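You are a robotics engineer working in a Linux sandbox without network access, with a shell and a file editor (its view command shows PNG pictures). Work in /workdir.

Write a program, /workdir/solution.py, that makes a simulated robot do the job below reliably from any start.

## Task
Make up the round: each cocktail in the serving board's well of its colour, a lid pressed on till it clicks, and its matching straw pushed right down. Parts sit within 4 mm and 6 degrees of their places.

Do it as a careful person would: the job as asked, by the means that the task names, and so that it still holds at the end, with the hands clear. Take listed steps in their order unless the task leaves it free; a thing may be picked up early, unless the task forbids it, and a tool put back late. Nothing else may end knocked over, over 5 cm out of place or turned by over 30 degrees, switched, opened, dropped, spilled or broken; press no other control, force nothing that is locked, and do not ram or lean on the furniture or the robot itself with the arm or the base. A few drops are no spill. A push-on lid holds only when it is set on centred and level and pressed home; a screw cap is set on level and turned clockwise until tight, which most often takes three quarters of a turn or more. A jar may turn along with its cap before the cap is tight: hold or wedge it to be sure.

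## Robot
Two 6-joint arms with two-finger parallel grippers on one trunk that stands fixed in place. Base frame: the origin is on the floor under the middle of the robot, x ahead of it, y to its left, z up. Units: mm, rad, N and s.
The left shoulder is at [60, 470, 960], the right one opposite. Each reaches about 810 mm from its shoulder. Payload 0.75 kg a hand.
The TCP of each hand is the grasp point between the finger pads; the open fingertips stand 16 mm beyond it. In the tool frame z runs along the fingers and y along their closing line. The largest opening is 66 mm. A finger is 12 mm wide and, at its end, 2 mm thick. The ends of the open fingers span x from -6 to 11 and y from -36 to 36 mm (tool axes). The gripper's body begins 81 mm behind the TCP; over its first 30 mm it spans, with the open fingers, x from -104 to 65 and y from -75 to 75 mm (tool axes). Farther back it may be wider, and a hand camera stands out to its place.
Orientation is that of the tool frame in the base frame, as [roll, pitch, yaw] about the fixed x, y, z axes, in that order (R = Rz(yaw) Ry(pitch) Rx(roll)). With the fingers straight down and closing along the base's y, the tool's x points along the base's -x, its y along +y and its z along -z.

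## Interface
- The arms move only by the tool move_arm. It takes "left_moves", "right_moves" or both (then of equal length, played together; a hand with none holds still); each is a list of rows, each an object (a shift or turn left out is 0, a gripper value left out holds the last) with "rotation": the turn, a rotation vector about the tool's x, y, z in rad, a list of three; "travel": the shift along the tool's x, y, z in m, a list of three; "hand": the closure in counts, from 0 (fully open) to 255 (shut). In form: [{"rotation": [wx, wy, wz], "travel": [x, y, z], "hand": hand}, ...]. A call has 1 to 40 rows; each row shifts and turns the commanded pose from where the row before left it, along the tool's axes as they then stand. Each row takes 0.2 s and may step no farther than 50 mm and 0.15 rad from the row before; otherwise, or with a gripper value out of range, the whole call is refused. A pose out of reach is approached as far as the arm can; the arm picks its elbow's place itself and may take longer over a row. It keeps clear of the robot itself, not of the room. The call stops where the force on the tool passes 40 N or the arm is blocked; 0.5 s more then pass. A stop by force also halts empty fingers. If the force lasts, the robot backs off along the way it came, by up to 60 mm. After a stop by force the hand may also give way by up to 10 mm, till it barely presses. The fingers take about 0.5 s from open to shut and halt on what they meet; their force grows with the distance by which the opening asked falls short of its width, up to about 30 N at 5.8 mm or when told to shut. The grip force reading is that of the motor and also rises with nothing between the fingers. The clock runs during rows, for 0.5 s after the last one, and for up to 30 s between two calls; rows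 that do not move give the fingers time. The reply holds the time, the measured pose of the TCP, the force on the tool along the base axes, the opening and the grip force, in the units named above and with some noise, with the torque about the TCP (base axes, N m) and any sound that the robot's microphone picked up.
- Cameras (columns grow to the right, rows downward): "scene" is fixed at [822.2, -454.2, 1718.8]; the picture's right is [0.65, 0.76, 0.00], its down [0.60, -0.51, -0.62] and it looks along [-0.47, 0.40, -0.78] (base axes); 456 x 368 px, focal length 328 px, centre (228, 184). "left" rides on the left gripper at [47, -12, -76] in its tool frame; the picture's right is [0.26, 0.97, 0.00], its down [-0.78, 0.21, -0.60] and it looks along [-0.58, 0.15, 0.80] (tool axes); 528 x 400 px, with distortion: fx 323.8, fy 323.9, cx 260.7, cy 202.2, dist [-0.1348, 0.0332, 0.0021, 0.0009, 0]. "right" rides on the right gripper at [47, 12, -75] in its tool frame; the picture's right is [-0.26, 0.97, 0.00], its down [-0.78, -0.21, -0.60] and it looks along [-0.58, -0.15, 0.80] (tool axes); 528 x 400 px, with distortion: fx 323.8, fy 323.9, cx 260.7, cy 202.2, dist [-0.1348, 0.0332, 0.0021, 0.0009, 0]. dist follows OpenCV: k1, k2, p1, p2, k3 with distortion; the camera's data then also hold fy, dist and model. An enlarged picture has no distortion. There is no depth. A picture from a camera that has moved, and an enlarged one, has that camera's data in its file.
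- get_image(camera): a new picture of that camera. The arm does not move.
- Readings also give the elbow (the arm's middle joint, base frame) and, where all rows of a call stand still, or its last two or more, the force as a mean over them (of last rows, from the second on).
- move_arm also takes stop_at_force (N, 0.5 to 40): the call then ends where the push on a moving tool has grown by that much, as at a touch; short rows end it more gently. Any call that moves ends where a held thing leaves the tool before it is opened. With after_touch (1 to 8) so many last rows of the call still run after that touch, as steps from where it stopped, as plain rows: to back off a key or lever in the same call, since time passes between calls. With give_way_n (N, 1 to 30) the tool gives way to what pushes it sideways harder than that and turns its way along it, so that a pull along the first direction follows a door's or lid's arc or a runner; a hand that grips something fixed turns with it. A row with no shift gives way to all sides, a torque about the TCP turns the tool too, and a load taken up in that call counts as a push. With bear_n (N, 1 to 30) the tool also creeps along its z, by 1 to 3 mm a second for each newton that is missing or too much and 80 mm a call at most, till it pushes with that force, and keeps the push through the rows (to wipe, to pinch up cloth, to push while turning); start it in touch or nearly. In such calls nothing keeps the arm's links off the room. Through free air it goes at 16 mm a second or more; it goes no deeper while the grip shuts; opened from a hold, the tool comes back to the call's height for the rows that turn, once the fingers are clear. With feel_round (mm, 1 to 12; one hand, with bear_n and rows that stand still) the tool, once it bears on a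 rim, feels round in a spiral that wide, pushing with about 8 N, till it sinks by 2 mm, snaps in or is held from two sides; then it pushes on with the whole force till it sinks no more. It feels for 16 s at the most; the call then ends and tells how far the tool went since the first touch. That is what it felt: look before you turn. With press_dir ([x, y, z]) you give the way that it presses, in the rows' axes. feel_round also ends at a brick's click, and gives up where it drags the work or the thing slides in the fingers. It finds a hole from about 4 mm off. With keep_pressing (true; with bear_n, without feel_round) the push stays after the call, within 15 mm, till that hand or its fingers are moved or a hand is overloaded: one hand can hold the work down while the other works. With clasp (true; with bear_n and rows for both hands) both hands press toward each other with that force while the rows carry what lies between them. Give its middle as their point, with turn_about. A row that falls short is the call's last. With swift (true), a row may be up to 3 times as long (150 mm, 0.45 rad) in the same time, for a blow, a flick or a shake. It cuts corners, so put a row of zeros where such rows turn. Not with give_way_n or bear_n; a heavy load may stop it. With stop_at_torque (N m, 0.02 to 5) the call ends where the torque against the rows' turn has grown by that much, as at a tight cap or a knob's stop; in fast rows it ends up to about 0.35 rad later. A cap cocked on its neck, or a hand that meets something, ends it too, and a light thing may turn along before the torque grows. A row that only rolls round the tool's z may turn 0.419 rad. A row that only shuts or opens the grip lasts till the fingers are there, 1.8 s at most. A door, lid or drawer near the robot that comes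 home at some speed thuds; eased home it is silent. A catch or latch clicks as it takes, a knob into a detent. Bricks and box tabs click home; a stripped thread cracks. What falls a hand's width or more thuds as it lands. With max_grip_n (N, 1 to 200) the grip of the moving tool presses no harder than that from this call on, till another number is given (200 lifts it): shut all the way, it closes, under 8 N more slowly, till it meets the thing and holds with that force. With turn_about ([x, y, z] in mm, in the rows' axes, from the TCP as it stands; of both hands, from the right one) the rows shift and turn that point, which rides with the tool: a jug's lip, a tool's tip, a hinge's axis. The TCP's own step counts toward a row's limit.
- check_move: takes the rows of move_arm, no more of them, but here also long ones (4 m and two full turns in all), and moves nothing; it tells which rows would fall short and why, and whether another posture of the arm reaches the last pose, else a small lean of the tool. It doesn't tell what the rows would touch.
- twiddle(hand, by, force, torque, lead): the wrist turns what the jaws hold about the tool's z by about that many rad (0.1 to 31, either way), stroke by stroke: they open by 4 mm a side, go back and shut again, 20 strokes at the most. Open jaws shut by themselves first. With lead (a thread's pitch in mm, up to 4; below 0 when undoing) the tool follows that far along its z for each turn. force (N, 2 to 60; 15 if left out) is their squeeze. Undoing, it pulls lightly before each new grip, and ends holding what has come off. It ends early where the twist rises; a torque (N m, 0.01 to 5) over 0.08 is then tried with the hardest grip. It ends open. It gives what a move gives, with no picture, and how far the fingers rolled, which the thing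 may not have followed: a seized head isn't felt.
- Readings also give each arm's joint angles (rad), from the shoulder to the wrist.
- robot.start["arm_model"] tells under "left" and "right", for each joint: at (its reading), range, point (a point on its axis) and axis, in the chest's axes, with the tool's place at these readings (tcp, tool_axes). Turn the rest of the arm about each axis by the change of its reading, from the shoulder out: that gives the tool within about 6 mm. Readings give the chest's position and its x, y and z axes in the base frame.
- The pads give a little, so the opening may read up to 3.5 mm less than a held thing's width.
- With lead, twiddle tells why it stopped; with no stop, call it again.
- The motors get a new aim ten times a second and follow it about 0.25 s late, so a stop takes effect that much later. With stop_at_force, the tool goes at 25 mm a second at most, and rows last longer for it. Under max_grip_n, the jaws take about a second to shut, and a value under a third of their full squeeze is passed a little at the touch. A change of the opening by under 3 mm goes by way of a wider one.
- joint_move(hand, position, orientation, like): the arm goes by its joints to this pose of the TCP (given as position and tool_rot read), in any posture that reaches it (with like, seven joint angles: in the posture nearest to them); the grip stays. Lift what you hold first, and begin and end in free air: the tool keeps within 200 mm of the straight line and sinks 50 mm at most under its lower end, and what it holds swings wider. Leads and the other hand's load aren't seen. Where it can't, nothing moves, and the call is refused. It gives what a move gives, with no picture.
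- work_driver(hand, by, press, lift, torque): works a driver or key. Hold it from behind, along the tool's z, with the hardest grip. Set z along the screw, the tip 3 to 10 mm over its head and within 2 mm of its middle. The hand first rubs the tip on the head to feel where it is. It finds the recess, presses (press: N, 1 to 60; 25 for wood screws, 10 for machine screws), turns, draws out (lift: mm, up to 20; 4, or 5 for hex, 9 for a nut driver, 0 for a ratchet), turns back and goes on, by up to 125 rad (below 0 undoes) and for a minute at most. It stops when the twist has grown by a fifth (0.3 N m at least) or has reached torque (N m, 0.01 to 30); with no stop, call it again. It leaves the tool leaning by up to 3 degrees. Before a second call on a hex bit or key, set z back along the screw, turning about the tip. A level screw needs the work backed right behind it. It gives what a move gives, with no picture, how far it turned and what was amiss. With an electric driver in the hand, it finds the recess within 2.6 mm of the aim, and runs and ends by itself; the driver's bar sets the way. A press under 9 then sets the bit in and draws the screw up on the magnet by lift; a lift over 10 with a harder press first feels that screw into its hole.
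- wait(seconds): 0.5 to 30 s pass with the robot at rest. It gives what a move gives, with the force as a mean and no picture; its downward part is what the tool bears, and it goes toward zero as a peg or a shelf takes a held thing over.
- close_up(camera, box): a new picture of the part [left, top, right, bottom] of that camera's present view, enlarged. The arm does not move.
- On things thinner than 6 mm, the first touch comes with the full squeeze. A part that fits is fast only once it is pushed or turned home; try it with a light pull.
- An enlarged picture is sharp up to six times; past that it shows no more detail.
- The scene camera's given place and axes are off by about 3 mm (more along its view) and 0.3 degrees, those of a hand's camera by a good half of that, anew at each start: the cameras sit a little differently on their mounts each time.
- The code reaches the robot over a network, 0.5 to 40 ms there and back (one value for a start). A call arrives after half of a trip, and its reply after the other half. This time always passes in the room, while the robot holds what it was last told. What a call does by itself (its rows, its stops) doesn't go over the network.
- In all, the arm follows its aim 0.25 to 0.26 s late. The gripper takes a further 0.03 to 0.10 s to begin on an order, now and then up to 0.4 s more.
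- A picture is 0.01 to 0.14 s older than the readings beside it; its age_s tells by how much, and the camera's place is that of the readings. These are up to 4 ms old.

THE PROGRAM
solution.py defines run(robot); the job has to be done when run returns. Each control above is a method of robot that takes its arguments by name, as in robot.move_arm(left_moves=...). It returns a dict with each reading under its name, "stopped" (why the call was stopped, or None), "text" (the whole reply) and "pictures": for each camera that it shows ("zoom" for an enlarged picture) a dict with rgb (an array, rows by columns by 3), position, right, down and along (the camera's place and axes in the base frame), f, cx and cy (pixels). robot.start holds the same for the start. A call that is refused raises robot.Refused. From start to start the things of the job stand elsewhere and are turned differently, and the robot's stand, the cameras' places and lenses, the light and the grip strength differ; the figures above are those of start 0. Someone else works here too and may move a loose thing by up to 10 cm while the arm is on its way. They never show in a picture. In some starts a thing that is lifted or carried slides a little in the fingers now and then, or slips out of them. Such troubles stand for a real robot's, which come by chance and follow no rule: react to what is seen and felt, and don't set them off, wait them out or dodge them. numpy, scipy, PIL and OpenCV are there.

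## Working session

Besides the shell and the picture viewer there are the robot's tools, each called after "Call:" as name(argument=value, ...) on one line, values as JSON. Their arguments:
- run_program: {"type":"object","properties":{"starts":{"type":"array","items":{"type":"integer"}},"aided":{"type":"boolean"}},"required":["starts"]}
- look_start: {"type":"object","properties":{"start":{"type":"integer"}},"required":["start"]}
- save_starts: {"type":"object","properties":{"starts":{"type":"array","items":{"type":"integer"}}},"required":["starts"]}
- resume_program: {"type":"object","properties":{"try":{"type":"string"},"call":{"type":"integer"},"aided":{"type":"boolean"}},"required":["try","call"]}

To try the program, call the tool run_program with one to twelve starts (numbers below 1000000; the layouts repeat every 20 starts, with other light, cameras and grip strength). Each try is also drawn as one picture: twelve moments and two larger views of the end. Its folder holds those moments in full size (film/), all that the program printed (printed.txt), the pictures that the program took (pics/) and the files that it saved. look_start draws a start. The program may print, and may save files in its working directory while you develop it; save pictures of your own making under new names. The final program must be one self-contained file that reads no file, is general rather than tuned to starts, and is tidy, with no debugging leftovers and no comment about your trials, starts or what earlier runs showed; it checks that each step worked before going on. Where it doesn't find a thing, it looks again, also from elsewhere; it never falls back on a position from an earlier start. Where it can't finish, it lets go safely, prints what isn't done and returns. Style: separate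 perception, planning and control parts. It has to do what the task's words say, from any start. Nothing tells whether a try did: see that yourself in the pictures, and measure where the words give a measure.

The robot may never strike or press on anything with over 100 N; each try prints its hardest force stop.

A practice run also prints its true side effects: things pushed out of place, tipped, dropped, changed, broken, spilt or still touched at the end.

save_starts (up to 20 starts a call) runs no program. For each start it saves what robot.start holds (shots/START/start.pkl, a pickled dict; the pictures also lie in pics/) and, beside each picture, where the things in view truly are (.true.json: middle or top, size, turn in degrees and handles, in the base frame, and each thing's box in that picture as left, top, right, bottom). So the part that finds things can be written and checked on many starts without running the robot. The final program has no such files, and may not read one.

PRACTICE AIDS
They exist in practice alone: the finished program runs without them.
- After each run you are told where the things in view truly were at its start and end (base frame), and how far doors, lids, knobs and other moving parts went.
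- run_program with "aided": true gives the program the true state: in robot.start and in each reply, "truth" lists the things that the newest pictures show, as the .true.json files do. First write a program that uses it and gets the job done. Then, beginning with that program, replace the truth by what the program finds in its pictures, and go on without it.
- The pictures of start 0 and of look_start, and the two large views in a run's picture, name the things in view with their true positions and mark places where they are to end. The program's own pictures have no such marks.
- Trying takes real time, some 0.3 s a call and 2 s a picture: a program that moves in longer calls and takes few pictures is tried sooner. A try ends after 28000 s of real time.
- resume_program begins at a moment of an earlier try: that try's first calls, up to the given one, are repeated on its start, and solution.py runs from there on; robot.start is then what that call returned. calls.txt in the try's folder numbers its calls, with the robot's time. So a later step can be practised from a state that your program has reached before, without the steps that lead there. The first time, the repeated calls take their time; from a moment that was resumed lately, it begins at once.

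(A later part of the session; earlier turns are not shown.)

Call:
run_program(starts=[54,55,56,57,58,59,60,61,62,63,64,65])

```text
start 54: the program ran to its end; ended at 723 s after 532 calls; force stops 0; side effects: none; picture: runs/026_start54/film.png
truly, at the start (base frame, mm): serving board middle [416.0, -135.0, 864.0], turned -93.0 degrees; teal cocktail middle [439.0, -384.0, 889.0], turned -79.0 degrees; teal straw middle [454.0, 297.0, 926.0], turned -106.0 degrees; yellow cocktail middle [347.0, -499.0, 889.0], turned -63.0 degrees; yellow straw middle [389.0, 316.0, 926.0], turned -106.0 degrees; red cocktail middle [462.0, -544.0, 889.0], turned 72.0 degrees; red straw middle [487.0, 288.0, 926.0], turned -106.0 degrees; purple cocktail middle [325.0, -390.0, 889.0], turned 25.0 degrees; purple straw middle [422.0, 307.0, 926.0], turned -106.0 degrees; cup lid middle [335.0, 108.0, 862.0], turned -93.0 degrees; cup lid middle [320.0, 199.0, 862.0], turned -80.0 degrees; cup lid middle [444.0, 102.0, 862.0], turned -97.0 degrees; cup lid middle [456.0, 198.0, 862.0], turned -105.0 degrees; straw stand middle [438.0, 302.0, 870.0], turned -16.0 degrees; jigger middle [590.0, 70.0, 894.0], turned -90.0 degrees; plastic cup middle [565.0, -160.0, 887.0], turned 30.0 degrees
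truly, at the end (base frame, mm): serving board middle [415.0, -136.0, 864.0], turned -93.0 degrees; teal cocktail middle [433.0, -7.0, 895.0], turned -39.0 degrees; teal straw middle [432.0, -6.0, 930.0], turned -145.0 degrees; yellow cocktail middle [428.0, -94.0, 895.0], turned -12.0 degrees; yellow straw middle [427.0, -93.0, 930.0], turned -174.0 degrees; red cocktail middle [423.0, -180.0, 895.0], turned 122.0 degrees; red straw middle [422.0, -181.0, 930.0], turned 165.0 degrees; purple cocktail middle [418.0, -266.0, 895.0], turned 49.0 degrees; purple straw middle [418.0, -267.0, 930.0], turned 151.0 degrees; cup lid middle [428.0, -94.0, 940.0], turned -113.0 degrees; cup lid middle [423.0, -180.0, 940.0], turned -140.0 degrees; cup lid middle [418.0, -266.0, 940.0], turned -143.0 degrees; cup lid middle [433.0, -7.0, 940.0], turned -141.0 degrees; tall glass middle [430.0, 520.0, 925.0], turned -90.0 degrees; straw stand middle [438.0, 303.0, 870.0], turned -16.0 degrees; tumbler middle [370.0, 660.0, 896.0], turned -90.0 degrees

start 55: the program ran to its end; ended at 645 s after 484 calls; force stops 0; side effects: none; picture: runs/026_start55/film.png
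truly, at the start (base frame, mm): serving board middle [354.0, -53.0, 864.0], turned -96.0 degrees; teal cocktail middle [388.0, -295.0, 889.0], turned 143.0 degrees; teal straw middle [391.0, 442.0, 926.0], turned -62.0 degrees; yellow cocktail middle [316.0, -426.0, 889.0], turned 74.0 degrees; yellow straw middle [331.0, 409.0, 926.0], turned -62.0 degrees; red cocktail middle [418.0, -413.0, 889.0], turned -95.0 degrees; red straw middle [421.0, 458.0, 926.0], turned -62.0 degrees; purple cocktail middle [288.0, -306.0, 889.0], turned 23.0 degrees; purple straw middle [361.0, 426.0, 926.0], turned -62.0 degrees; cup lid middle [279.0, 178.0, 862.0], turned -80.0 degrees; cup lid middle [321.0, 324.0, 862.0], turned -83.0 degrees; cup lid middle [378.0, 188.0, 862.0], turned -110.0 degrees; cup lid middle [420.0, 284.0, 862.0], turned 100.0 degrees; plastic cup middle [515.0, -60.0, 887.0], turned 30.0 degrees; jigger middle [540.0, 170.0, 894.0], turned -90.0 degrees; straw stand middle [376.0, 434.0, 870.0], turned 28.0 degrees
truly, at the end (base frame, mm): serving board middle [354.0, -53.0, 864.0], turned -96.0 degrees; teal cocktail middle [380.0, 74.0, 895.0], turned 165.0 degrees; teal straw middle [380.0, 75.0, 930.0], turned -108.0 degrees; yellow cocktail middle [369.0, -11.0, 895.0], turned 130.0 degrees; yellow straw middle [369.0, -10.0, 930.0], turned -106.0 degrees; red cocktail middle [360.0, -97.0, 895.0], turned -54.0 degrees; red straw middle [360.0, -97.0, 930.0], turned -158.0 degrees; purple cocktail middle [351.0, -184.0, 895.0], turned 32.0 degrees; purple straw middle [350.0, -183.0, 930.0], turned 149.0 degrees; cup lid middle [351.0, -184.0, 940.0], turned -126.0 degrees; cup lid middle [380.0, 74.0, 940.0], turned -125.0 degrees;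 cup lid middle [360.0, -97.0, 940.0], turned -160.0 degrees; cup lid middle [369.0, -11.0, 940.0], turned 73.0 degrees; straw stand middle [374.0, 435.0, 870.0], turned 28.0 degrees; tall glass middle [380.0, 620.0, 925.0], turned -90.0 degrees; shaker lid middle [580.0, 500.0, 1004.0], turned -90.0 degrees

start 56: the program ran to its end; ended at 665 s after 512 calls; force stops 0; side effects: none; picture: runs/026_start56/film.png
truly, at the start (base frame, mm): serving board middle [383.0, 64.0, 864.0], turned -87.0 degrees; teal cocktail middle [358.0, -221.0, 889.0], turned 3.0 degrees; teal straw middle [413.0, 498.0, 926.0], turned -81.0 degrees; yellow cocktail middle [270.0, -228.0, 889.0], turned -74.0 degrees; yellow straw middle [345.0, 488.0, 926.0], turned -81.0 degrees; red cocktail middle [308.0, -364.0, 889.0], turned 52.0 degrees; red straw middle [446.0, 503.0, 926.0], turned -81.0 degrees; purple cocktail middle [270.0, -139.0, 889.0], turned -85.0 degrees; purple straw middle [379.0, 493.0, 926.0], turned -81.0 degrees; cup lid middle [272.0, 259.0, 862.0], turned -93.0 degrees; cup lid middle [293.0, 395.0, 862.0], turned -116.0 degrees; cup lid middle [370.0, 294.0, 862.0], turned -102.0 degrees; cup lid middle [426.0, 400.0, 862.0], turned -44.0 degrees; coaster middle [530.0, -370.0, 853.0], turned -90.0 degrees; plastic cup middle [525.0, -230.0, 887.0], turned 110.0 degrees; straw stand middle [396.0, 495.0, 870.0], turned 9.0 degrees
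truly, at the end (base frame, mm): serving board middle [383.0, 65.0, 864.0], turned -87.0 degrees; teal cocktail middle [386.0, 195.0, 895.0], turned 61.0 degrees; teal straw middle [386.0, 196.0, 930.0], turned -127.0 degrees; yellow cocktail middle [391.0, 108.0, 895.0], turned -34.0 degrees; yellow straw middle [391.0, 108.0, 930.0], turned -133.0 degrees; red cocktail middle [396.0, 22.0, 895.0], turned 115.0 degrees; red straw middle [395.0, 22.0, 930.0], turned -140.0 degrees; purple cocktail middle [400.0, -63.0, 895.0], turned -70.0 degrees; purple straw middle [400.0, -63.0, 930.0], turned -144.0 degrees; cup lid middle [396.0, 22.0, 940.0], turned -99.0 degrees; cup lid middle [400.0, -63.0, 940.0], turned -176.0 degrees; cup lid middle [391.0, 108.0, 940.0], turned -120.0 degrees; cup lid middle [386.0, 195.0, 940.0], turned -85.0 degrees; straw stand middle [393.0, 495.0, 870.0], turned 9.0 degrees; sponge middle [540.0, 430.0, 866.0]; tall glass middle [380.0, 720.0, 925.0], turned -90.0 degrees
Trouble: the yellow cup is not where it was

start 57: the program ran to its end; ended at 772 s after 534 calls; force stops 0; side effects: none; picture: runs/026_start57/film.png
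truly, at the start (base frame, mm): serving board middle [375.0, -90.0, 864.0], turned -90.0 degrees; teal cocktail middle [417.0, -369.0, 889.0], turned -127.0 degrees; teal straw middle [391.0, 324.0, 926.0], turned -89.0 degrees; yellow cocktail middle [302.0, -563.0, 889.0], turned -107.0 degrees; yellow straw middle [323.0, 322.0, 926.0], turned -89.0 degrees; red cocktail middle [411.0, -469.0, 889.0], turned -133.0 degrees; red straw middle [425.0, 324.0, 926.0], turned -89.0 degrees; purple cocktail middle [301.0, -340.0, 889.0], turned -54.0 degrees; purple straw middle [357.0, 323.0, 926.0], turned -89.0 degrees; cup lid middle [310.0, 145.0, 862.0], turned -108.0 degrees; cup lid middle [295.0, 241.0, 862.0], turned -85.0 degrees; cup lid middle [444.0, 152.0, 862.0], turned 116.0 degrees; cup lid middle [401.0, 246.0, 862.0], turned -90.0 degrees; plastic cup middle [515.0, -110.0, 887.0], turned 30.0 degrees; straw stand middle [374.0, 323.0, 870.0], turned 1.0 degrees; jigger middle [540.0, 120.0, 894.0], turned -90.0 degrees
truly, at the end (base frame, mm): serving board middle [375.0, -90.0, 864.0], turned -90.0 degrees; teal cocktail middle [386.0, 40.0, 895.0], turned -68.0 degrees; teal straw middle [385.0, 41.0, 930.0], turned -130.0 degrees; yellow cocktail middle [385.0, -48.0, 895.0], turned -35.0 degrees; yellow straw middle [385.0, -47.0, 930.0], turned -134.0 degrees; red cocktail middle [386.0, -133.0, 895.0], turned -89.0 degrees; red straw middle [385.0, -133.0, 930.0], turned 151.0 degrees; purple cocktail middle [385.0, -220.0, 895.0], turned -45.0 degrees; purple straw middle [386.0, -221.0, 930.0], turned 135.0 degrees; cup lid middle [386.0, -133.0, 940.0], turned -110.0 degrees; cup lid middle [385.0, -48.0, 940.0], turned -119.0 degrees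; cup lid middle [385.0, -220.0, 940.0], turned 75.0 degrees; cup lid middle [386.0, 40.0, 940.0], turned -164.0 degrees; tall glass middle [380.0, 570.0, 925.0], turned -90.0 degrees; straw stand middle [372.0, 325.0, 870.0], turned 0.0 degrees; shaker lid middle [580.0, 450.0, 1004.0], turned -90.0 degrees
Trouble: the lid is not where it was

start 58: the program ran to its end; ended at 607 s after 458 calls; force stops 0; side effects: none; picture: runs/026_start58/film.png
truly, at the start (base frame, mm): serving board middle [336.0, 6.0, 864.0], turned -97.0 degrees; teal cocktail middle [468.0, -152.0, 889.0], turned 161.0 degrees; teal straw middle [328.0, 468.0, 926.0], turned -61.0 degrees; yellow cocktail middle [266.0, -425.0, 889.0], turned 13.0 degrees; yellow straw middle [269.0, 436.0, 926.0], turned -61.0 degrees; red cocktail middle [395.0, -337.0, 889.0], turned -47.0 degrees; red straw middle [358.0, 485.0, 926.0], turned -61.0 degrees; purple cocktail middle [284.0, -241.0, 889.0], turned 19.0 degrees; purple straw middle [298.0, 452.0, 926.0], turned -61.0 degrees; cup lid middle [300.0, 246.0, 862.0], turned -105.0 degrees; cup lid middle [296.0, 354.0, 862.0], turned -86.0 degrees; cup lid middle [404.0, 241.0, 862.0], turned -87.0 degrees; cup lid middle [397.0, 342.0, 862.0], turned -85.0 degrees; plastic cup middle [515.0, -10.0, 887.0], turned 30.0 degrees; plastic cup middle [570.0, 70.0, 887.0], turned -10.0 degrees; straw stand middle [313.0, 460.0, 870.0], turned 29.0 degrees
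truly, at the end (base frame, mm): serving board middle [336.0, 6.0, 864.0], turned -97.0 degrees; teal cocktail middle [362.0, 133.0, 895.0], turned -144.0 degrees; teal straw middle [363.0, 134.0, 930.0], turned -112.0 degrees; yellow cocktail middle [352.0, 46.0, 895.0], turned 70.0 degrees; yellow straw middle [352.0, 47.0, 930.0], turned -109.0 degrees; red cocktail middle [342.0, -39.0, 895.0], turned -14.0 degrees; red straw middle [342.0, -39.0, 930.0], turned -146.0 degrees; purple cocktail middle [331.0, -124.0, 895.0], turned 26.0 degrees; purple straw middle [332.0, -125.0, 930.0], turned -137.0 degrees; cup lid middle [342.0, -39.0, 940.0], turned -122.0 degrees; cup lid middle [362.0, 133.0, 940.0], turned -109.0 degrees; cup lid middle [331.0, -124.0, 940.0], turned -90.0 degrees; cup lid middle [352.0, 46.0, 940.0], turned -120.0 degrees; straw stand middle [313.0, 460.0, 870.0], turned 29.0 degrees; tall glass middle [380.0, 670.0, 925.0], turned -90.0 degrees; shaker lid middle [580.0, 550.0, 1004.0], turned -90.0 degrees
Trouble: the left arm was stopped: out of reach

start 59: the program ran to its end; ended at 746 s after 555 calls; force stops 0; side effects: none; picture: runs/026_start59/film.png
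truly, at the start (base frame, mm): serving board middle [371.0, -98.0, 864.0], turned -87.0 degrees; teal cocktail middle [422.0, -330.0, 889.0], turned -75.0 degrees; teal straw middle [328.0, 367.0, 926.0], turned -102.0 degrees; yellow cocktail middle [290.0, -512.0, 889.0], turned -89.0 degrees; yellow straw middle [261.0, 381.0, 926.0], turned -102.0 degrees; red cocktail middle [386.0, -512.0, 889.0], turned -84.0 degrees; red straw middle [361.0, 361.0, 926.0], turned -102.0 degrees; purple cocktail middle [329.0, -376.0, 889.0], turned 0.0 degrees; purple straw middle [294.0, 374.0, 926.0], turned -102.0 degrees; cup lid middle [279.0, 148.0, 862.0], turned 54.0 degrees; cup lid middle [298.0, 254.0, 862.0], turned 6.0 degrees; cup lid middle [424.0, 141.0, 862.0], turned -63.0 degrees; cup lid middle [421.0, 257.0, 862.0], turned -92.0 degrees; jigger middle [540.0, 120.0, 894.0], turned -90.0 degrees; straw stand middle [311.0, 371.0, 870.0], turned -12.0 degrees; plastic cup middle [515.0, -110.0, 887.0], turned 30.0 degrees
truly, at the end (base frame, mm): serving board middle [371.0, -98.0, 864.0], turned -87.0 degrees; teal cocktail middle [375.0, 30.0, 895.0], turned -38.0 degrees; teal straw middle [375.0, 30.0, 930.0], turned -133.0 degrees; yellow cocktail middle [379.0, -56.0, 895.0], turned -27.0 degrees; yellow straw middle [378.0, -55.0, 930.0], turned -159.0 degrees; red cocktail middle [383.0, -142.0, 895.0], turned -30.0 degrees; red straw middle [383.0, -143.0, 930.0], turned 180.0 degrees; purple cocktail middle [387.0, -228.0, 895.0], turned 34.0 degrees; purple straw middle [387.0, -228.0, 930.0], turned 134.0 degrees; cup lid middle [383.0, -142.0, 940.0], turned 30.0 degrees; cup lid middle [375.0, 30.0, 940.0], turned -6.0 degrees; cup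 lid middle [387.0, -228.0, 940.0], turned -115.0 degrees; cup lid middle [379.0, -56.0, 940.0], turned -119.0 degrees; straw stand middle [308.0, 373.0, 870.0], turned -12.0 degrees; tall glass middle [380.0, 570.0, 925.0], turned -90.0 degrees; shaker lid middle [580.0, 450.0, 1004.0], turned -90.0 degrees
Trouble: the purple cup is not where it was

start 60: the program ran to its end; ended at 734 s after 551 calls; force stops 0; side effects: none; picture: runs/026_start60/film.png
truly, at the start (base frame, mm): serving board middle [468.0, 7.0, 864.0], turned -87.0 degrees; teal cocktail middle [503.0, -254.0, 889.0], turned 7.0 degrees; teal straw middle [468.0, 488.0, 926.0], turned -53.0 degrees; yellow cocktail middle [378.0, -346.0, 889.0], turned -48.0 degrees; yellow straw middle [413.0, 447.0, 926.0], turned -53.0 degrees; red cocktail middle [514.0, -364.0, 889.0], turned -159.0 degrees; red straw middle [495.0, 508.0, 926.0], turned -53.0 degrees; purple cocktail middle [396.0, -241.0, 889.0], turned 33.0 degrees; purple straw middle [441.0, 467.0, 926.0], turned -53.0 degrees; cup lid middle [372.0, 238.0, 862.0], turned -78.0 degrees; cup lid middle [388.0, 361.0, 862.0], turned -96.0 degrees; cup lid middle [525.0, 235.0, 862.0], turned 84.0 degrees; cup lid middle [529.0, 330.0, 862.0], turned 104.0 degrees; straw stand middle [454.0, 478.0, 870.0], turned 37.0 degrees; jigger middle [640.0, 220.0, 894.0], turned -90.0 degrees; plastic cup middle [615.0, -10.0, 887.0], turned 30.0 degrees
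truly, at the end (base frame, mm): serving board middle [468.0, 7.0, 864.0], turned -87.0 degrees; teal cocktail middle [471.0, 136.0, 895.0], turned 44.0 degrees; teal straw middle [470.0, 137.0, 930.0], turned -93.0 degrees; yellow cocktail middle [476.0, 52.0, 895.0], turned 11.0 degrees; yellow straw middle [475.0, 52.0, 930.0], turned -94.0 degrees; red cocktail middle [481.0, -36.0, 895.0], turned -117.0 degrees; red straw middle [481.0, -36.0, 930.0], turned 155.0 degrees; purple cocktail middle [485.0, -122.0, 895.0], turned 38.0 degrees; purple straw middle [486.0, -121.0, 930.0], turned 145.0 degrees; cup lid middle [476.0, 52.0, 940.0], turned -87.0 degrees; cup lid middle [471.0, 136.0, 940.0], turned -116.0 degrees; cup lid middle [485.0, -122.0, 940.0], turned 37.0 degrees; cup lid middle [481.0, -36.0, 940.0], turned 40.0 degrees; straw stand middle [452.0, 477.0, 870.0], turned 37.0 degrees; tall glass middle [480.0, 670.0, 925.0], turned -90.0 degrees; coaster middle [630.0, -420.0, 853.0], turned -90.0 degrees

start 61: the program ran to its end; ended at 786 s after 542 calls; force stops 0; side effects: none; picture: runs/026_start61/film.png
truly, at the start (base frame, mm): serving board middle [479.0, -105.0, 864.0], turned -91.0 degrees; teal cocktail middle [495.0, -325.0, 889.0], turned -92.0 degrees; teal straw middle [430.0, 373.0, 926.0], turned -76.0 degrees; yellow cocktail middle [422.0, -457.0, 889.0], turned -69.0 degrees; yellow straw middle [364.0, 357.0, 926.0], turned -76.0 degrees; red cocktail middle [521.0, -448.0, 889.0], turned 75.0 degrees; red straw middle [463.0, 381.0, 926.0], turned -76.0 degrees; purple cocktail middle [393.0, -340.0, 889.0], turned 122.0 degrees; purple straw middle [397.0, 365.0, 926.0], turned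 -76.0 degrees; cup lid middle [429.0, 128.0, 862.0], turned -87.0 degrees; cup lid middle [366.0, 275.0, 862.0], turned -88.0 degrees; cup lid middle [538.0, 141.0, 862.0], turned -161.0 degrees; cup lid middle [513.0, 262.0, 862.0], turned -62.0 degrees; tumbler middle [420.0, 710.0, 896.0], turned -90.0 degrees; tall glass middle [480.0, 570.0, 925.0], turned -90.0 degrees; plastic cup middle [615.0, -110.0, 887.0], turned 30.0 degrees
truly, at the end (base frame, mm): serving board middle [479.0, -105.0, 864.0], turned -91.0 degrees; teal cocktail middle [491.0, 25.0, 895.0], turned -90.0 degrees; teal straw middle [491.0, 26.0, 930.0], turned -118.0 degrees; yellow cocktail middle [490.0, -62.0, 895.0], turned -28.0 degrees; yellow straw middle [490.0, -62.0, 930.0], turned -126.0 degrees; red cocktail middle [488.0, -148.0, 895.0], turned 110.0 degrees; red straw middle [488.0, -147.0, 930.0], turned -123.0 degrees; purple cocktail middle [487.0, -234.0, 895.0], turned 140.0 degrees; purple straw middle [487.0, -234.0, 930.0], turned -141.0 degrees; cup lid middle [488.0, -148.0, 940.0], turned -80.0 degrees; cup lid middle [491.0, 25.0, 940.0], turned -130.0 degrees; cup lid middle [490.0, -62.0, 940.0], turned 158.0 degrees; cup lid middle [487.0, -234.0, 940.0], turned -120.0 degrees; straw stand middle [412.0, 372.0, 870.0], turned 14.0 degrees; tall glass middle [480.0, 570.0, 925.0], turned -90.0 degrees; tumbler middle [420.0, 710.0, 896.0], turned -90.0 degrees
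Trouble: the lid is not where it was

start 62: the program ran to its end; ended at 624 s after 481 calls; force stops 0; side effects: none; picture: runs/026_start62/film.png
truly, at the start (base frame, mm): serving board middle [382.0, 56.0, 864.0], turned -89.0 degrees; teal cocktail middle [409.0, -196.0, 889.0], turned -120.0 degrees; teal straw middle [354.0, 523.0, 926.0], turned -74.0 degrees; yellow cocktail middle [317.0, -272.0, 889.0], turned 101.0 degrees; yellow straw middle [289.0, 505.0, 926.0], turned -74.0 degrees; red cocktail middle [385.0, -413.0, 889.0], turned 114.0 degrees; red straw middle [387.0, 532.0, 926.0], turned -74.0 degrees; purple cocktail middle [277.0, -173.0, 889.0], turned 34.0 degrees; purple straw middle [322.0, 514.0, 926.0], turned -74.0 degrees; cup lid middle [284.0, 291.0, 862.0], turned 66.0 degrees; cup lid middle [277.0, 414.0, 862.0], turned -94.0 degrees; cup lid middle [419.0, 281.0, 862.0], turned -90.0 degrees; cup lid middle [422.0, 420.0, 862.0], turned 98.0 degrees; coaster middle [530.0, -370.0, 853.0], turned -90.0 degrees; plastic cup middle [525.0, -230.0, 887.0], turned 110.0 degrees; coaster middle [660.0, -330.0, 853.0], turned -70.0 degrees
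truly, at the end (base frame, mm): serving board middle [382.0, 56.0, 864.0], turned -89.0 degrees; teal cocktail middle [391.0, 186.0, 895.0], turned -69.0 degrees; teal straw middle [390.0, 187.0, 930.0], turned -120.0 degrees; yellow cocktail middle [391.0, 99.0, 895.0], turned 98.0 degrees; yellow straw middle [391.0, 99.0, 930.0], turned -126.0 degrees; red cocktail middle [394.0, 13.0, 895.0], turned 169.0 degrees; red straw middle [393.0, 14.0, 930.0], turned -139.0 degrees; purple cocktail middle [394.0, -72.0, 895.0], turned 30.0 degrees; purple straw middle [394.0, -71.0, 930.0], turned -158.0 degrees; cup lid middle [391.0, 99.0, 940.0], turned 57.0 degrees; cup lid middle [394.0, -72.0, 940.0], turned -159.0 degrees; cup lid middle [391.0, 186.0, 940.0], turned -102.0 degrees; cup lid middle [394.0, 13.0, 940.0], turned 52.0 degrees; straw stand middle [335.0, 518.0, 870.0], turned 16.0 degrees; sponge middle [540.0, 430.0, 866.0]; tall glass middle [380.0, 720.0, 925.0], turned -90.0 degrees

start 63: the program ran to its end; ended at 764 s after 552 calls; force stops 0; side effects: none; picture: runs/026_start63/film.png
truly, at the start (base frame, mm): serving board middle [440.0, 14.0, 864.0], turned -90.0 degrees; teal cocktail middle [453.0, -219.0, 889.0], turned 39.0 degrees; teal straw middle [429.0, 475.0, 926.0], turned -94.0 degrees; yellow cocktail middle [363.0, -324.0, 889.0], turned -12.0 degrees; yellow straw middle [361.0, 480.0, 926.0], turned -94.0 degrees; red cocktail middle [451.0, -427.0, 889.0], turned -106.0 degrees; red straw middle [463.0, 472.0, 926.0], turned -94.0 degrees; purple cocktail middle [332.0, -219.0, 889.0], turned 127.0 degrees; purple straw middle [395.0, 477.0, 926.0], turned -94.0 degrees; cup lid middle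 [316.0, 216.0, 862.0], turned -1.0 degrees; cup lid middle [346.0, 360.0, 862.0], turned 170.0 degrees; cup lid middle [471.0, 253.0, 862.0], turned 103.0 degrees; cup lid middle [465.0, 362.0, 862.0], turned -98.0 degrees; straw stand middle [412.0, 476.0, 870.0], turned -4.0 degrees; sponge middle [590.0, 380.0, 866.0]; jigger middle [590.0, 220.0, 894.0], turned -90.0 degrees
truly, at the end (base frame, mm): serving board middle [440.0, 14.0, 864.0], turned -90.0 degrees; teal cocktail middle [450.0, 144.0, 895.0], turned 89.0 degrees; teal straw middle [450.0, 144.0, 930.0], turned -140.0 degrees; yellow cocktail middle [450.0, 56.0, 895.0], turned -13.0 degrees; yellow straw middle [449.0, 56.0, 930.0], turned -146.0 degrees; red cocktail middle [451.0, -30.0, 895.0], turned -63.0 degrees; red straw middle [451.0, -30.0, 930.0], turned 172.0 degrees; purple cocktail middle [450.0, -115.0, 895.0], turned 126.0 degrees; purple straw middle [450.0, -116.0, 930.0], turned -140.0 degrees; cup lid middle [450.0, 144.0, 940.0], turned 3.0 degrees; cup lid middle [450.0, 56.0, 940.0], turned 145.0 degrees; cup lid middle [450.0, -115.0, 940.0], turned 46.0 degrees; cup lid middle [451.0, -30.0, 940.0], turned -165.0 degrees; straw stand middle [408.0, 474.0, 870.0], turned -4.0 degrees; tall glass middle [430.0, 670.0, 925.0], turned -90.0 degrees; shaker lid middle [630.0, 550.0, 1004.0], turned -90.0 degrees
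Trouble: the teal cup is not where it was
Trouble: the board near the lid is not where it was

start 64: the program ran to its end; ended at 768 s after 583 calls; force stops 0; side effects: none; picture: runs/026_start64/film.png
truly, at the start (base frame, mm): serving board middle [467.0, -49.0, 864.0], turned -97.0 degrees; teal cocktail middle [463.0, -281.0, 889.0], turned -104.0 degrees; teal straw middle [464.0, 395.0, 926.0], turned -96.0 degrees; yellow cocktail middle [389.0, -409.0, 889.0], turned 78.0 degrees; yellow straw middle [397.0, 402.0, 926.0], turned -96.0 degrees; red cocktail middle [508.0, -384.0, 889.0], turned -46.0 degrees; red straw middle [498.0, 392.0, 926.0], turned -96.0 degrees; purple cocktail middle [367.0, -307.0, 889.0], turned 83.0 degrees; purple straw middle [430.0, 399.0, 926.0], turned -96.0 degrees; cup lid middle [392.0, 186.0, 862.0], turned -89.0 degrees; cup lid middle [389.0, 297.0, 862.0], turned -102.0 degrees; cup lid middle [559.0, 199.0, 862.0], turned -100.0 degrees; cup lid middle [510.0, 297.0, 862.0], turned -88.0 degrees; straw stand middle [447.0, 397.0, 870.0], turned -6.0 degrees; jigger middle [640.0, 170.0, 894.0], turned -90.0 degrees; plastic cup middle [615.0, -60.0, 887.0], turned 30.0 degrees
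truly, at the end (base frame, mm): serving board middle [466.0, -49.0, 864.0], turned -97.0 degrees; teal cocktail middle [493.0, 79.0, 895.0], turned -59.0 degrees; teal straw middle [493.0, 79.0, 930.0], turned -128.0 degrees; yellow cocktail middle [482.0, -8.0, 895.0], turned 125.0 degrees; yellow straw middle [482.0, -7.0, 930.0], turned -152.0 degrees; red cocktail middle [471.0, -94.0, 895.0], turned -14.0 degrees; red straw middle [472.0, -93.0, 930.0], turned 105.0 degrees; purple cocktail middle [460.0, -179.0, 895.0], turned 91.0 degrees; purple straw middle [460.0, -179.0, 930.0], turned 172.0 degrees; cup lid middle [460.0, -179.0, 940.0], turned -125.0 degrees; cup lid middle [471.0, -94.0, 940.0], turned -158.0 degrees; cup lid middle [482.0, -8.0, 940.0], turned -121.0 degrees; cup lid middle [493.0, 79.0, 940.0], turned -128.0 degrees; straw stand middle [447.0, 397.0, 870.0], turned -6.0 degrees; tall glass middle [480.0, 620.0, 925.0], turned -90.0 degrees; tumbler middle [420.0, 760.0, 896.0], turned -90.0 degrees

start 65: the program ran to its end; ended at 857 s after 587 calls; force stops 0; side effects: none; picture: runs/026_start65/film.png
truly, at the start (base frame, mm): serving board middle [477.0, -46.0, 864.0], turned -90.0 degrees; teal cocktail middle [524.0, -276.0, 889.0], turned -93.0 degrees; teal straw middle [473.0, 435.0, 926.0], turned -86.0 degrees; yellow cocktail middle [430.0, -497.0, 889.0], turned 59.0 degrees; yellow straw middle [405.0, 431.0, 926.0], turned -86.0 degrees; red cocktail middle [519.0, -372.0, 889.0], turned -14.0 degrees; red straw middle [507.0, 438.0, 926.0], turned -86.0 degrees; purple cocktail middle [380.0, -305.0, 889.0], turned 33.0 degrees; purple straw middle [439.0, 433.0, 926.0], turned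 -86.0 degrees; cup lid middle [395.0, 200.0, 862.0], turned -106.0 degrees; cup lid middle [395.0, 339.0, 862.0], turned -73.0 degrees; cup lid middle [520.0, 183.0, 862.0], turned -74.0 degrees; cup lid middle [510.0, 311.0, 862.0], turned -27.0 degrees; straw stand middle [456.0, 434.0, 870.0], turned 4.0 degrees; jigger middle [640.0, 170.0, 894.0], turned -90.0 degrees; plastic cup middle [615.0, -60.0, 887.0], turned 30.0 degrees
truly, at the end (base frame, mm): serving board middle [477.0, -46.0, 864.0], turned -90.0 degrees; teal cocktail middle [489.0, 83.0, 895.0], turned -18.0 degrees; teal straw middle [488.0, 83.0, 930.0], turned -122.0 degrees; yellow cocktail middle [488.0, -3.0, 895.0], turned 111.0 degrees; yellow straw middle [487.0, -3.0, 930.0], turned -149.0 degrees; red cocktail middle [488.0, -90.0, 895.0], turned 20.0 degrees; red straw middle [488.0, -90.0, 930.0], turned 150.0 degrees; purple cocktail middle [488.0, -175.0, 895.0], turned 40.0 degrees; purple straw middle [487.0, -175.0, 930.0], turned 146.0 degrees; cup lid middle [488.0, -90.0, 940.0], turned -149.0 degrees; cup lid middle [489.0, 83.0, 940.0], turned -104.0 degrees; cup lid middle [488.0, -175.0, 940.0], turned -124.0 degrees; cup lid middle [488.0, -3.0, 940.0], turned -81.0 degrees; straw stand middle [457.0, 436.0, 870.0], turned 4.0 degrees; tall glass middle [480.0, 620.0, 925.0], turned -90.0 degrees; tumbler middle [420.0, 760.0, 896.0], turned -90.0 degrees
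Trouble: the lid is not where it was
```

```bash
cd /workdir; md5sum solution.py; ls runs/026_start63 runs/026_start63/film; cat runs/026_start63/printed.txt; head -5 runs/026_start63/calls.txt | cut -c1-200
```

```text
d7ed5184b650cb6b4d05e1931e6fd978  solution.py
runs/026_start63:
calls.txt
film
film.png
pics
printed.txt
solution.py

runs/026_start63/film:
00_0s.png
01_47s.png
02_70s.png
03_109s.png
04_135s.png
05_173s.png
06_227s.png
07_299s.png
08_393s.png
09_510s.png
10_629s.png
11_764s.png
Trouble: the teal cup is not where it was
Trouble: the board near the lid is not where it was
1 1.5 s move_arm
2 2.6 s move_arm
3 8.4 s move_arm
4 13.2 s move_arm
5 13.2 s close_up
```

View /workdir/runs/026_start63/film.png

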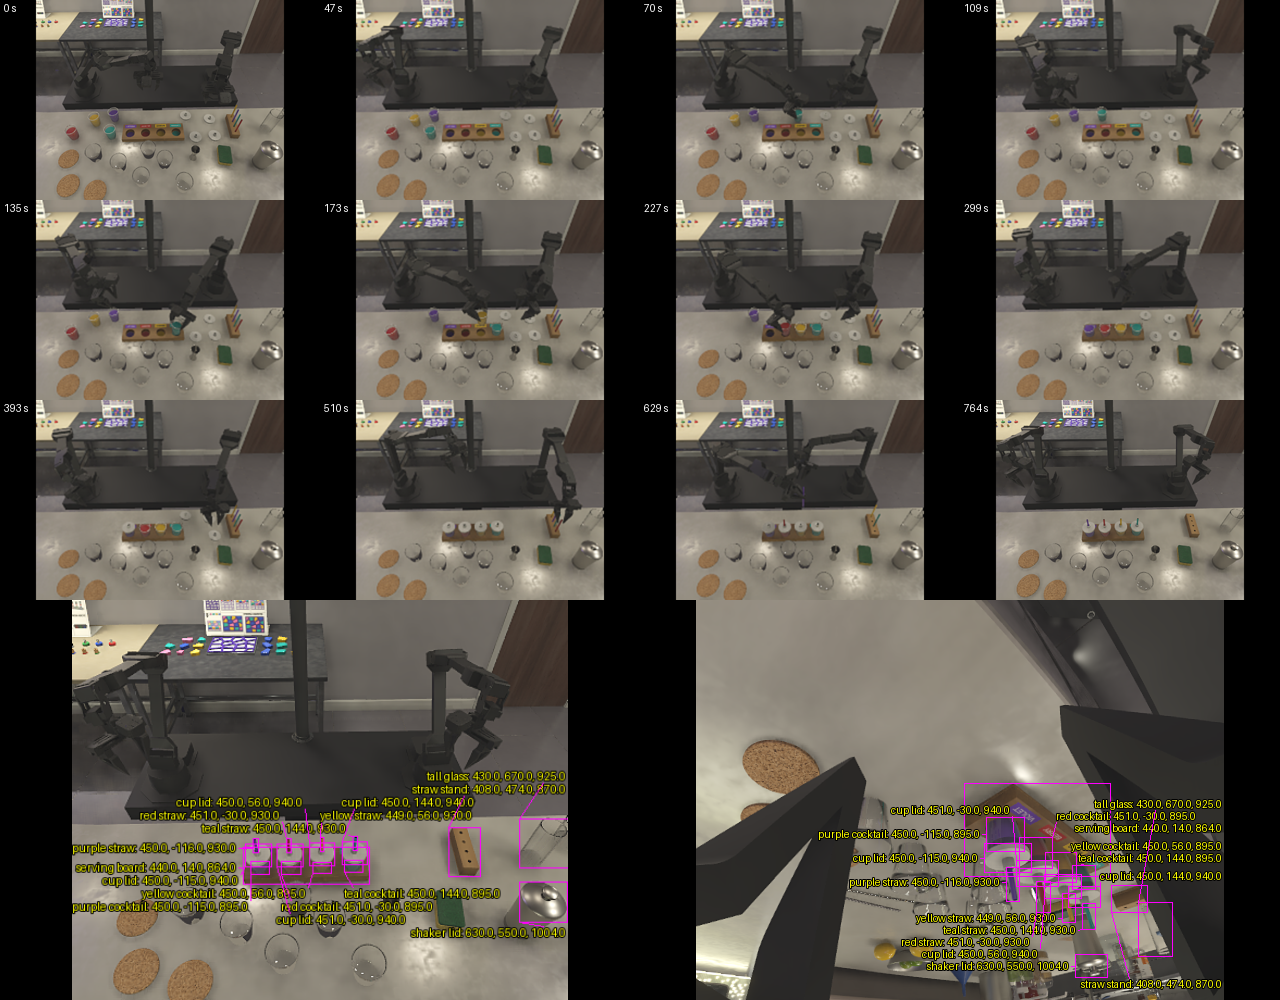

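```bash
cd /workdir/runs/026_start63; awk '$4!="move_arm"{printf "%s:%s:%s ",$1,$2,substr($4,1,1)}' calls.txt | tr ' ' '\n' | awk -F: '$2>270 && $2<400' | tr '\n' ' '; echo; ls pics | grep png | tr '\n' ' ' | cut -c1-100
```

```text
206:277.5:c 207:277.5:c 208:277.6:g 212:306.0:g 218:316.8:c 219:316.8:c 220:316.8:c 221:316.9:c 225:352.2:g 229:356.1:g 235:367.4:c 236:367.5:g 237:367.5:c 240:370.4:c 241:370.4:g 242:370.4:c 252:381.6:c 253:381.7:g 254:381.7:c 256:392.7:g 260:396.5:g 
000_left.png 000_right.png 000_scene.png 006_zoom.png 007_zoom.png 008_zoom.png 009_zoom.png 010_lef
```

```bash
cd /workdir/runs/026_start63; ls pics | grep png | awk -F_ '$1>=205 && $1<=235' | tr '\n' ' '; python - <<'EOF'
import glob,cv2,numpy as np
fs=[f for f in sorted(glob.glob('pics/*.png')) if 210<=int(f[5:8])<=216 or 224<=int(f[5:8])<=229]
print(fs)
cv2.imwrite('/workdir/view/a.png',np.hstack([cv2.resize(cv2.imread(f),(528,400)) for f in fs[:2]]))
EOF
```

```text
211_zoom.png 212_zoom.png 213_right.png 216_zoom.png 217_zoom.png 218_right.png 224_zoom.png 225_zoom.png 226_right.png 234_zoom.png 235_zoom.png ['pics/211_zoom.png', 'pics/212_zoom.png', 'pics/213_right.png', 'pics/216_zoom.png', 'pics/224_zoom.png', 'pics/225_zoom.png', 'pics/226_right.png']
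```

View /workdir/view/a.png

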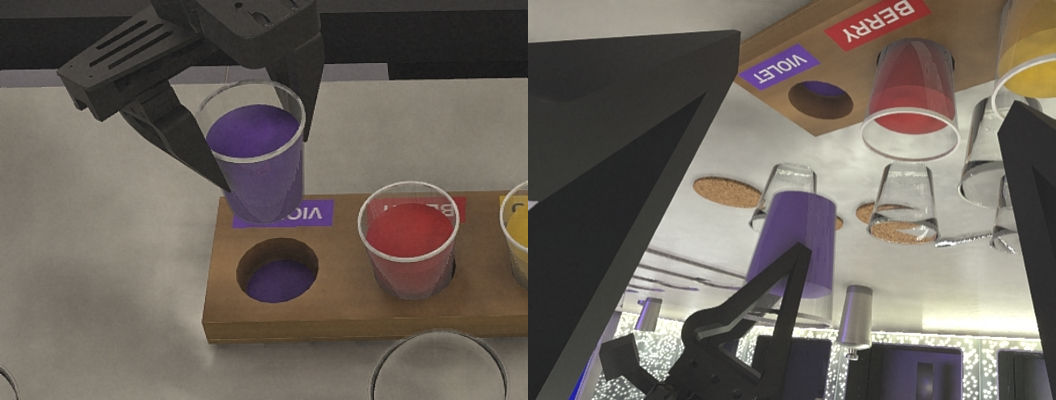

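```bash
cd /workdir/runs/026_start63; ls pics | grep png | awk -F_ '$1>=234 && $1<=275' | tr '\n' ' '; python - <<'EOF'
import glob,cv2,numpy as np
fs=sorted(glob.glob('pics/*.png'))
k=[i for i in range(20,len(fs)-4) if all('zoom' in f for f in fs[i:i+4]) and 'zoom' not in fs[i-1] and int(fs[i][5:8])>230][0]
print(fs[k-1:k+1])
cv2.imwrite('/workdir/view/a.png',cv2.resize(cv2.imread(fs[k-1]),(792,600)))
EOF
```

```text
234_zoom.png 235_zoom.png 236_right.png 241_left.png 248_zoom.png 249_zoom.png 250_zoom.png 251_zoom.png 256_left.png 260_left.png 267_zoom.png 268_left.png 269_zoom.png 272_zoom.png 273_left.png 274_zoom.png ['pics/241_left.png', 'pics/248_zoom.png']
```

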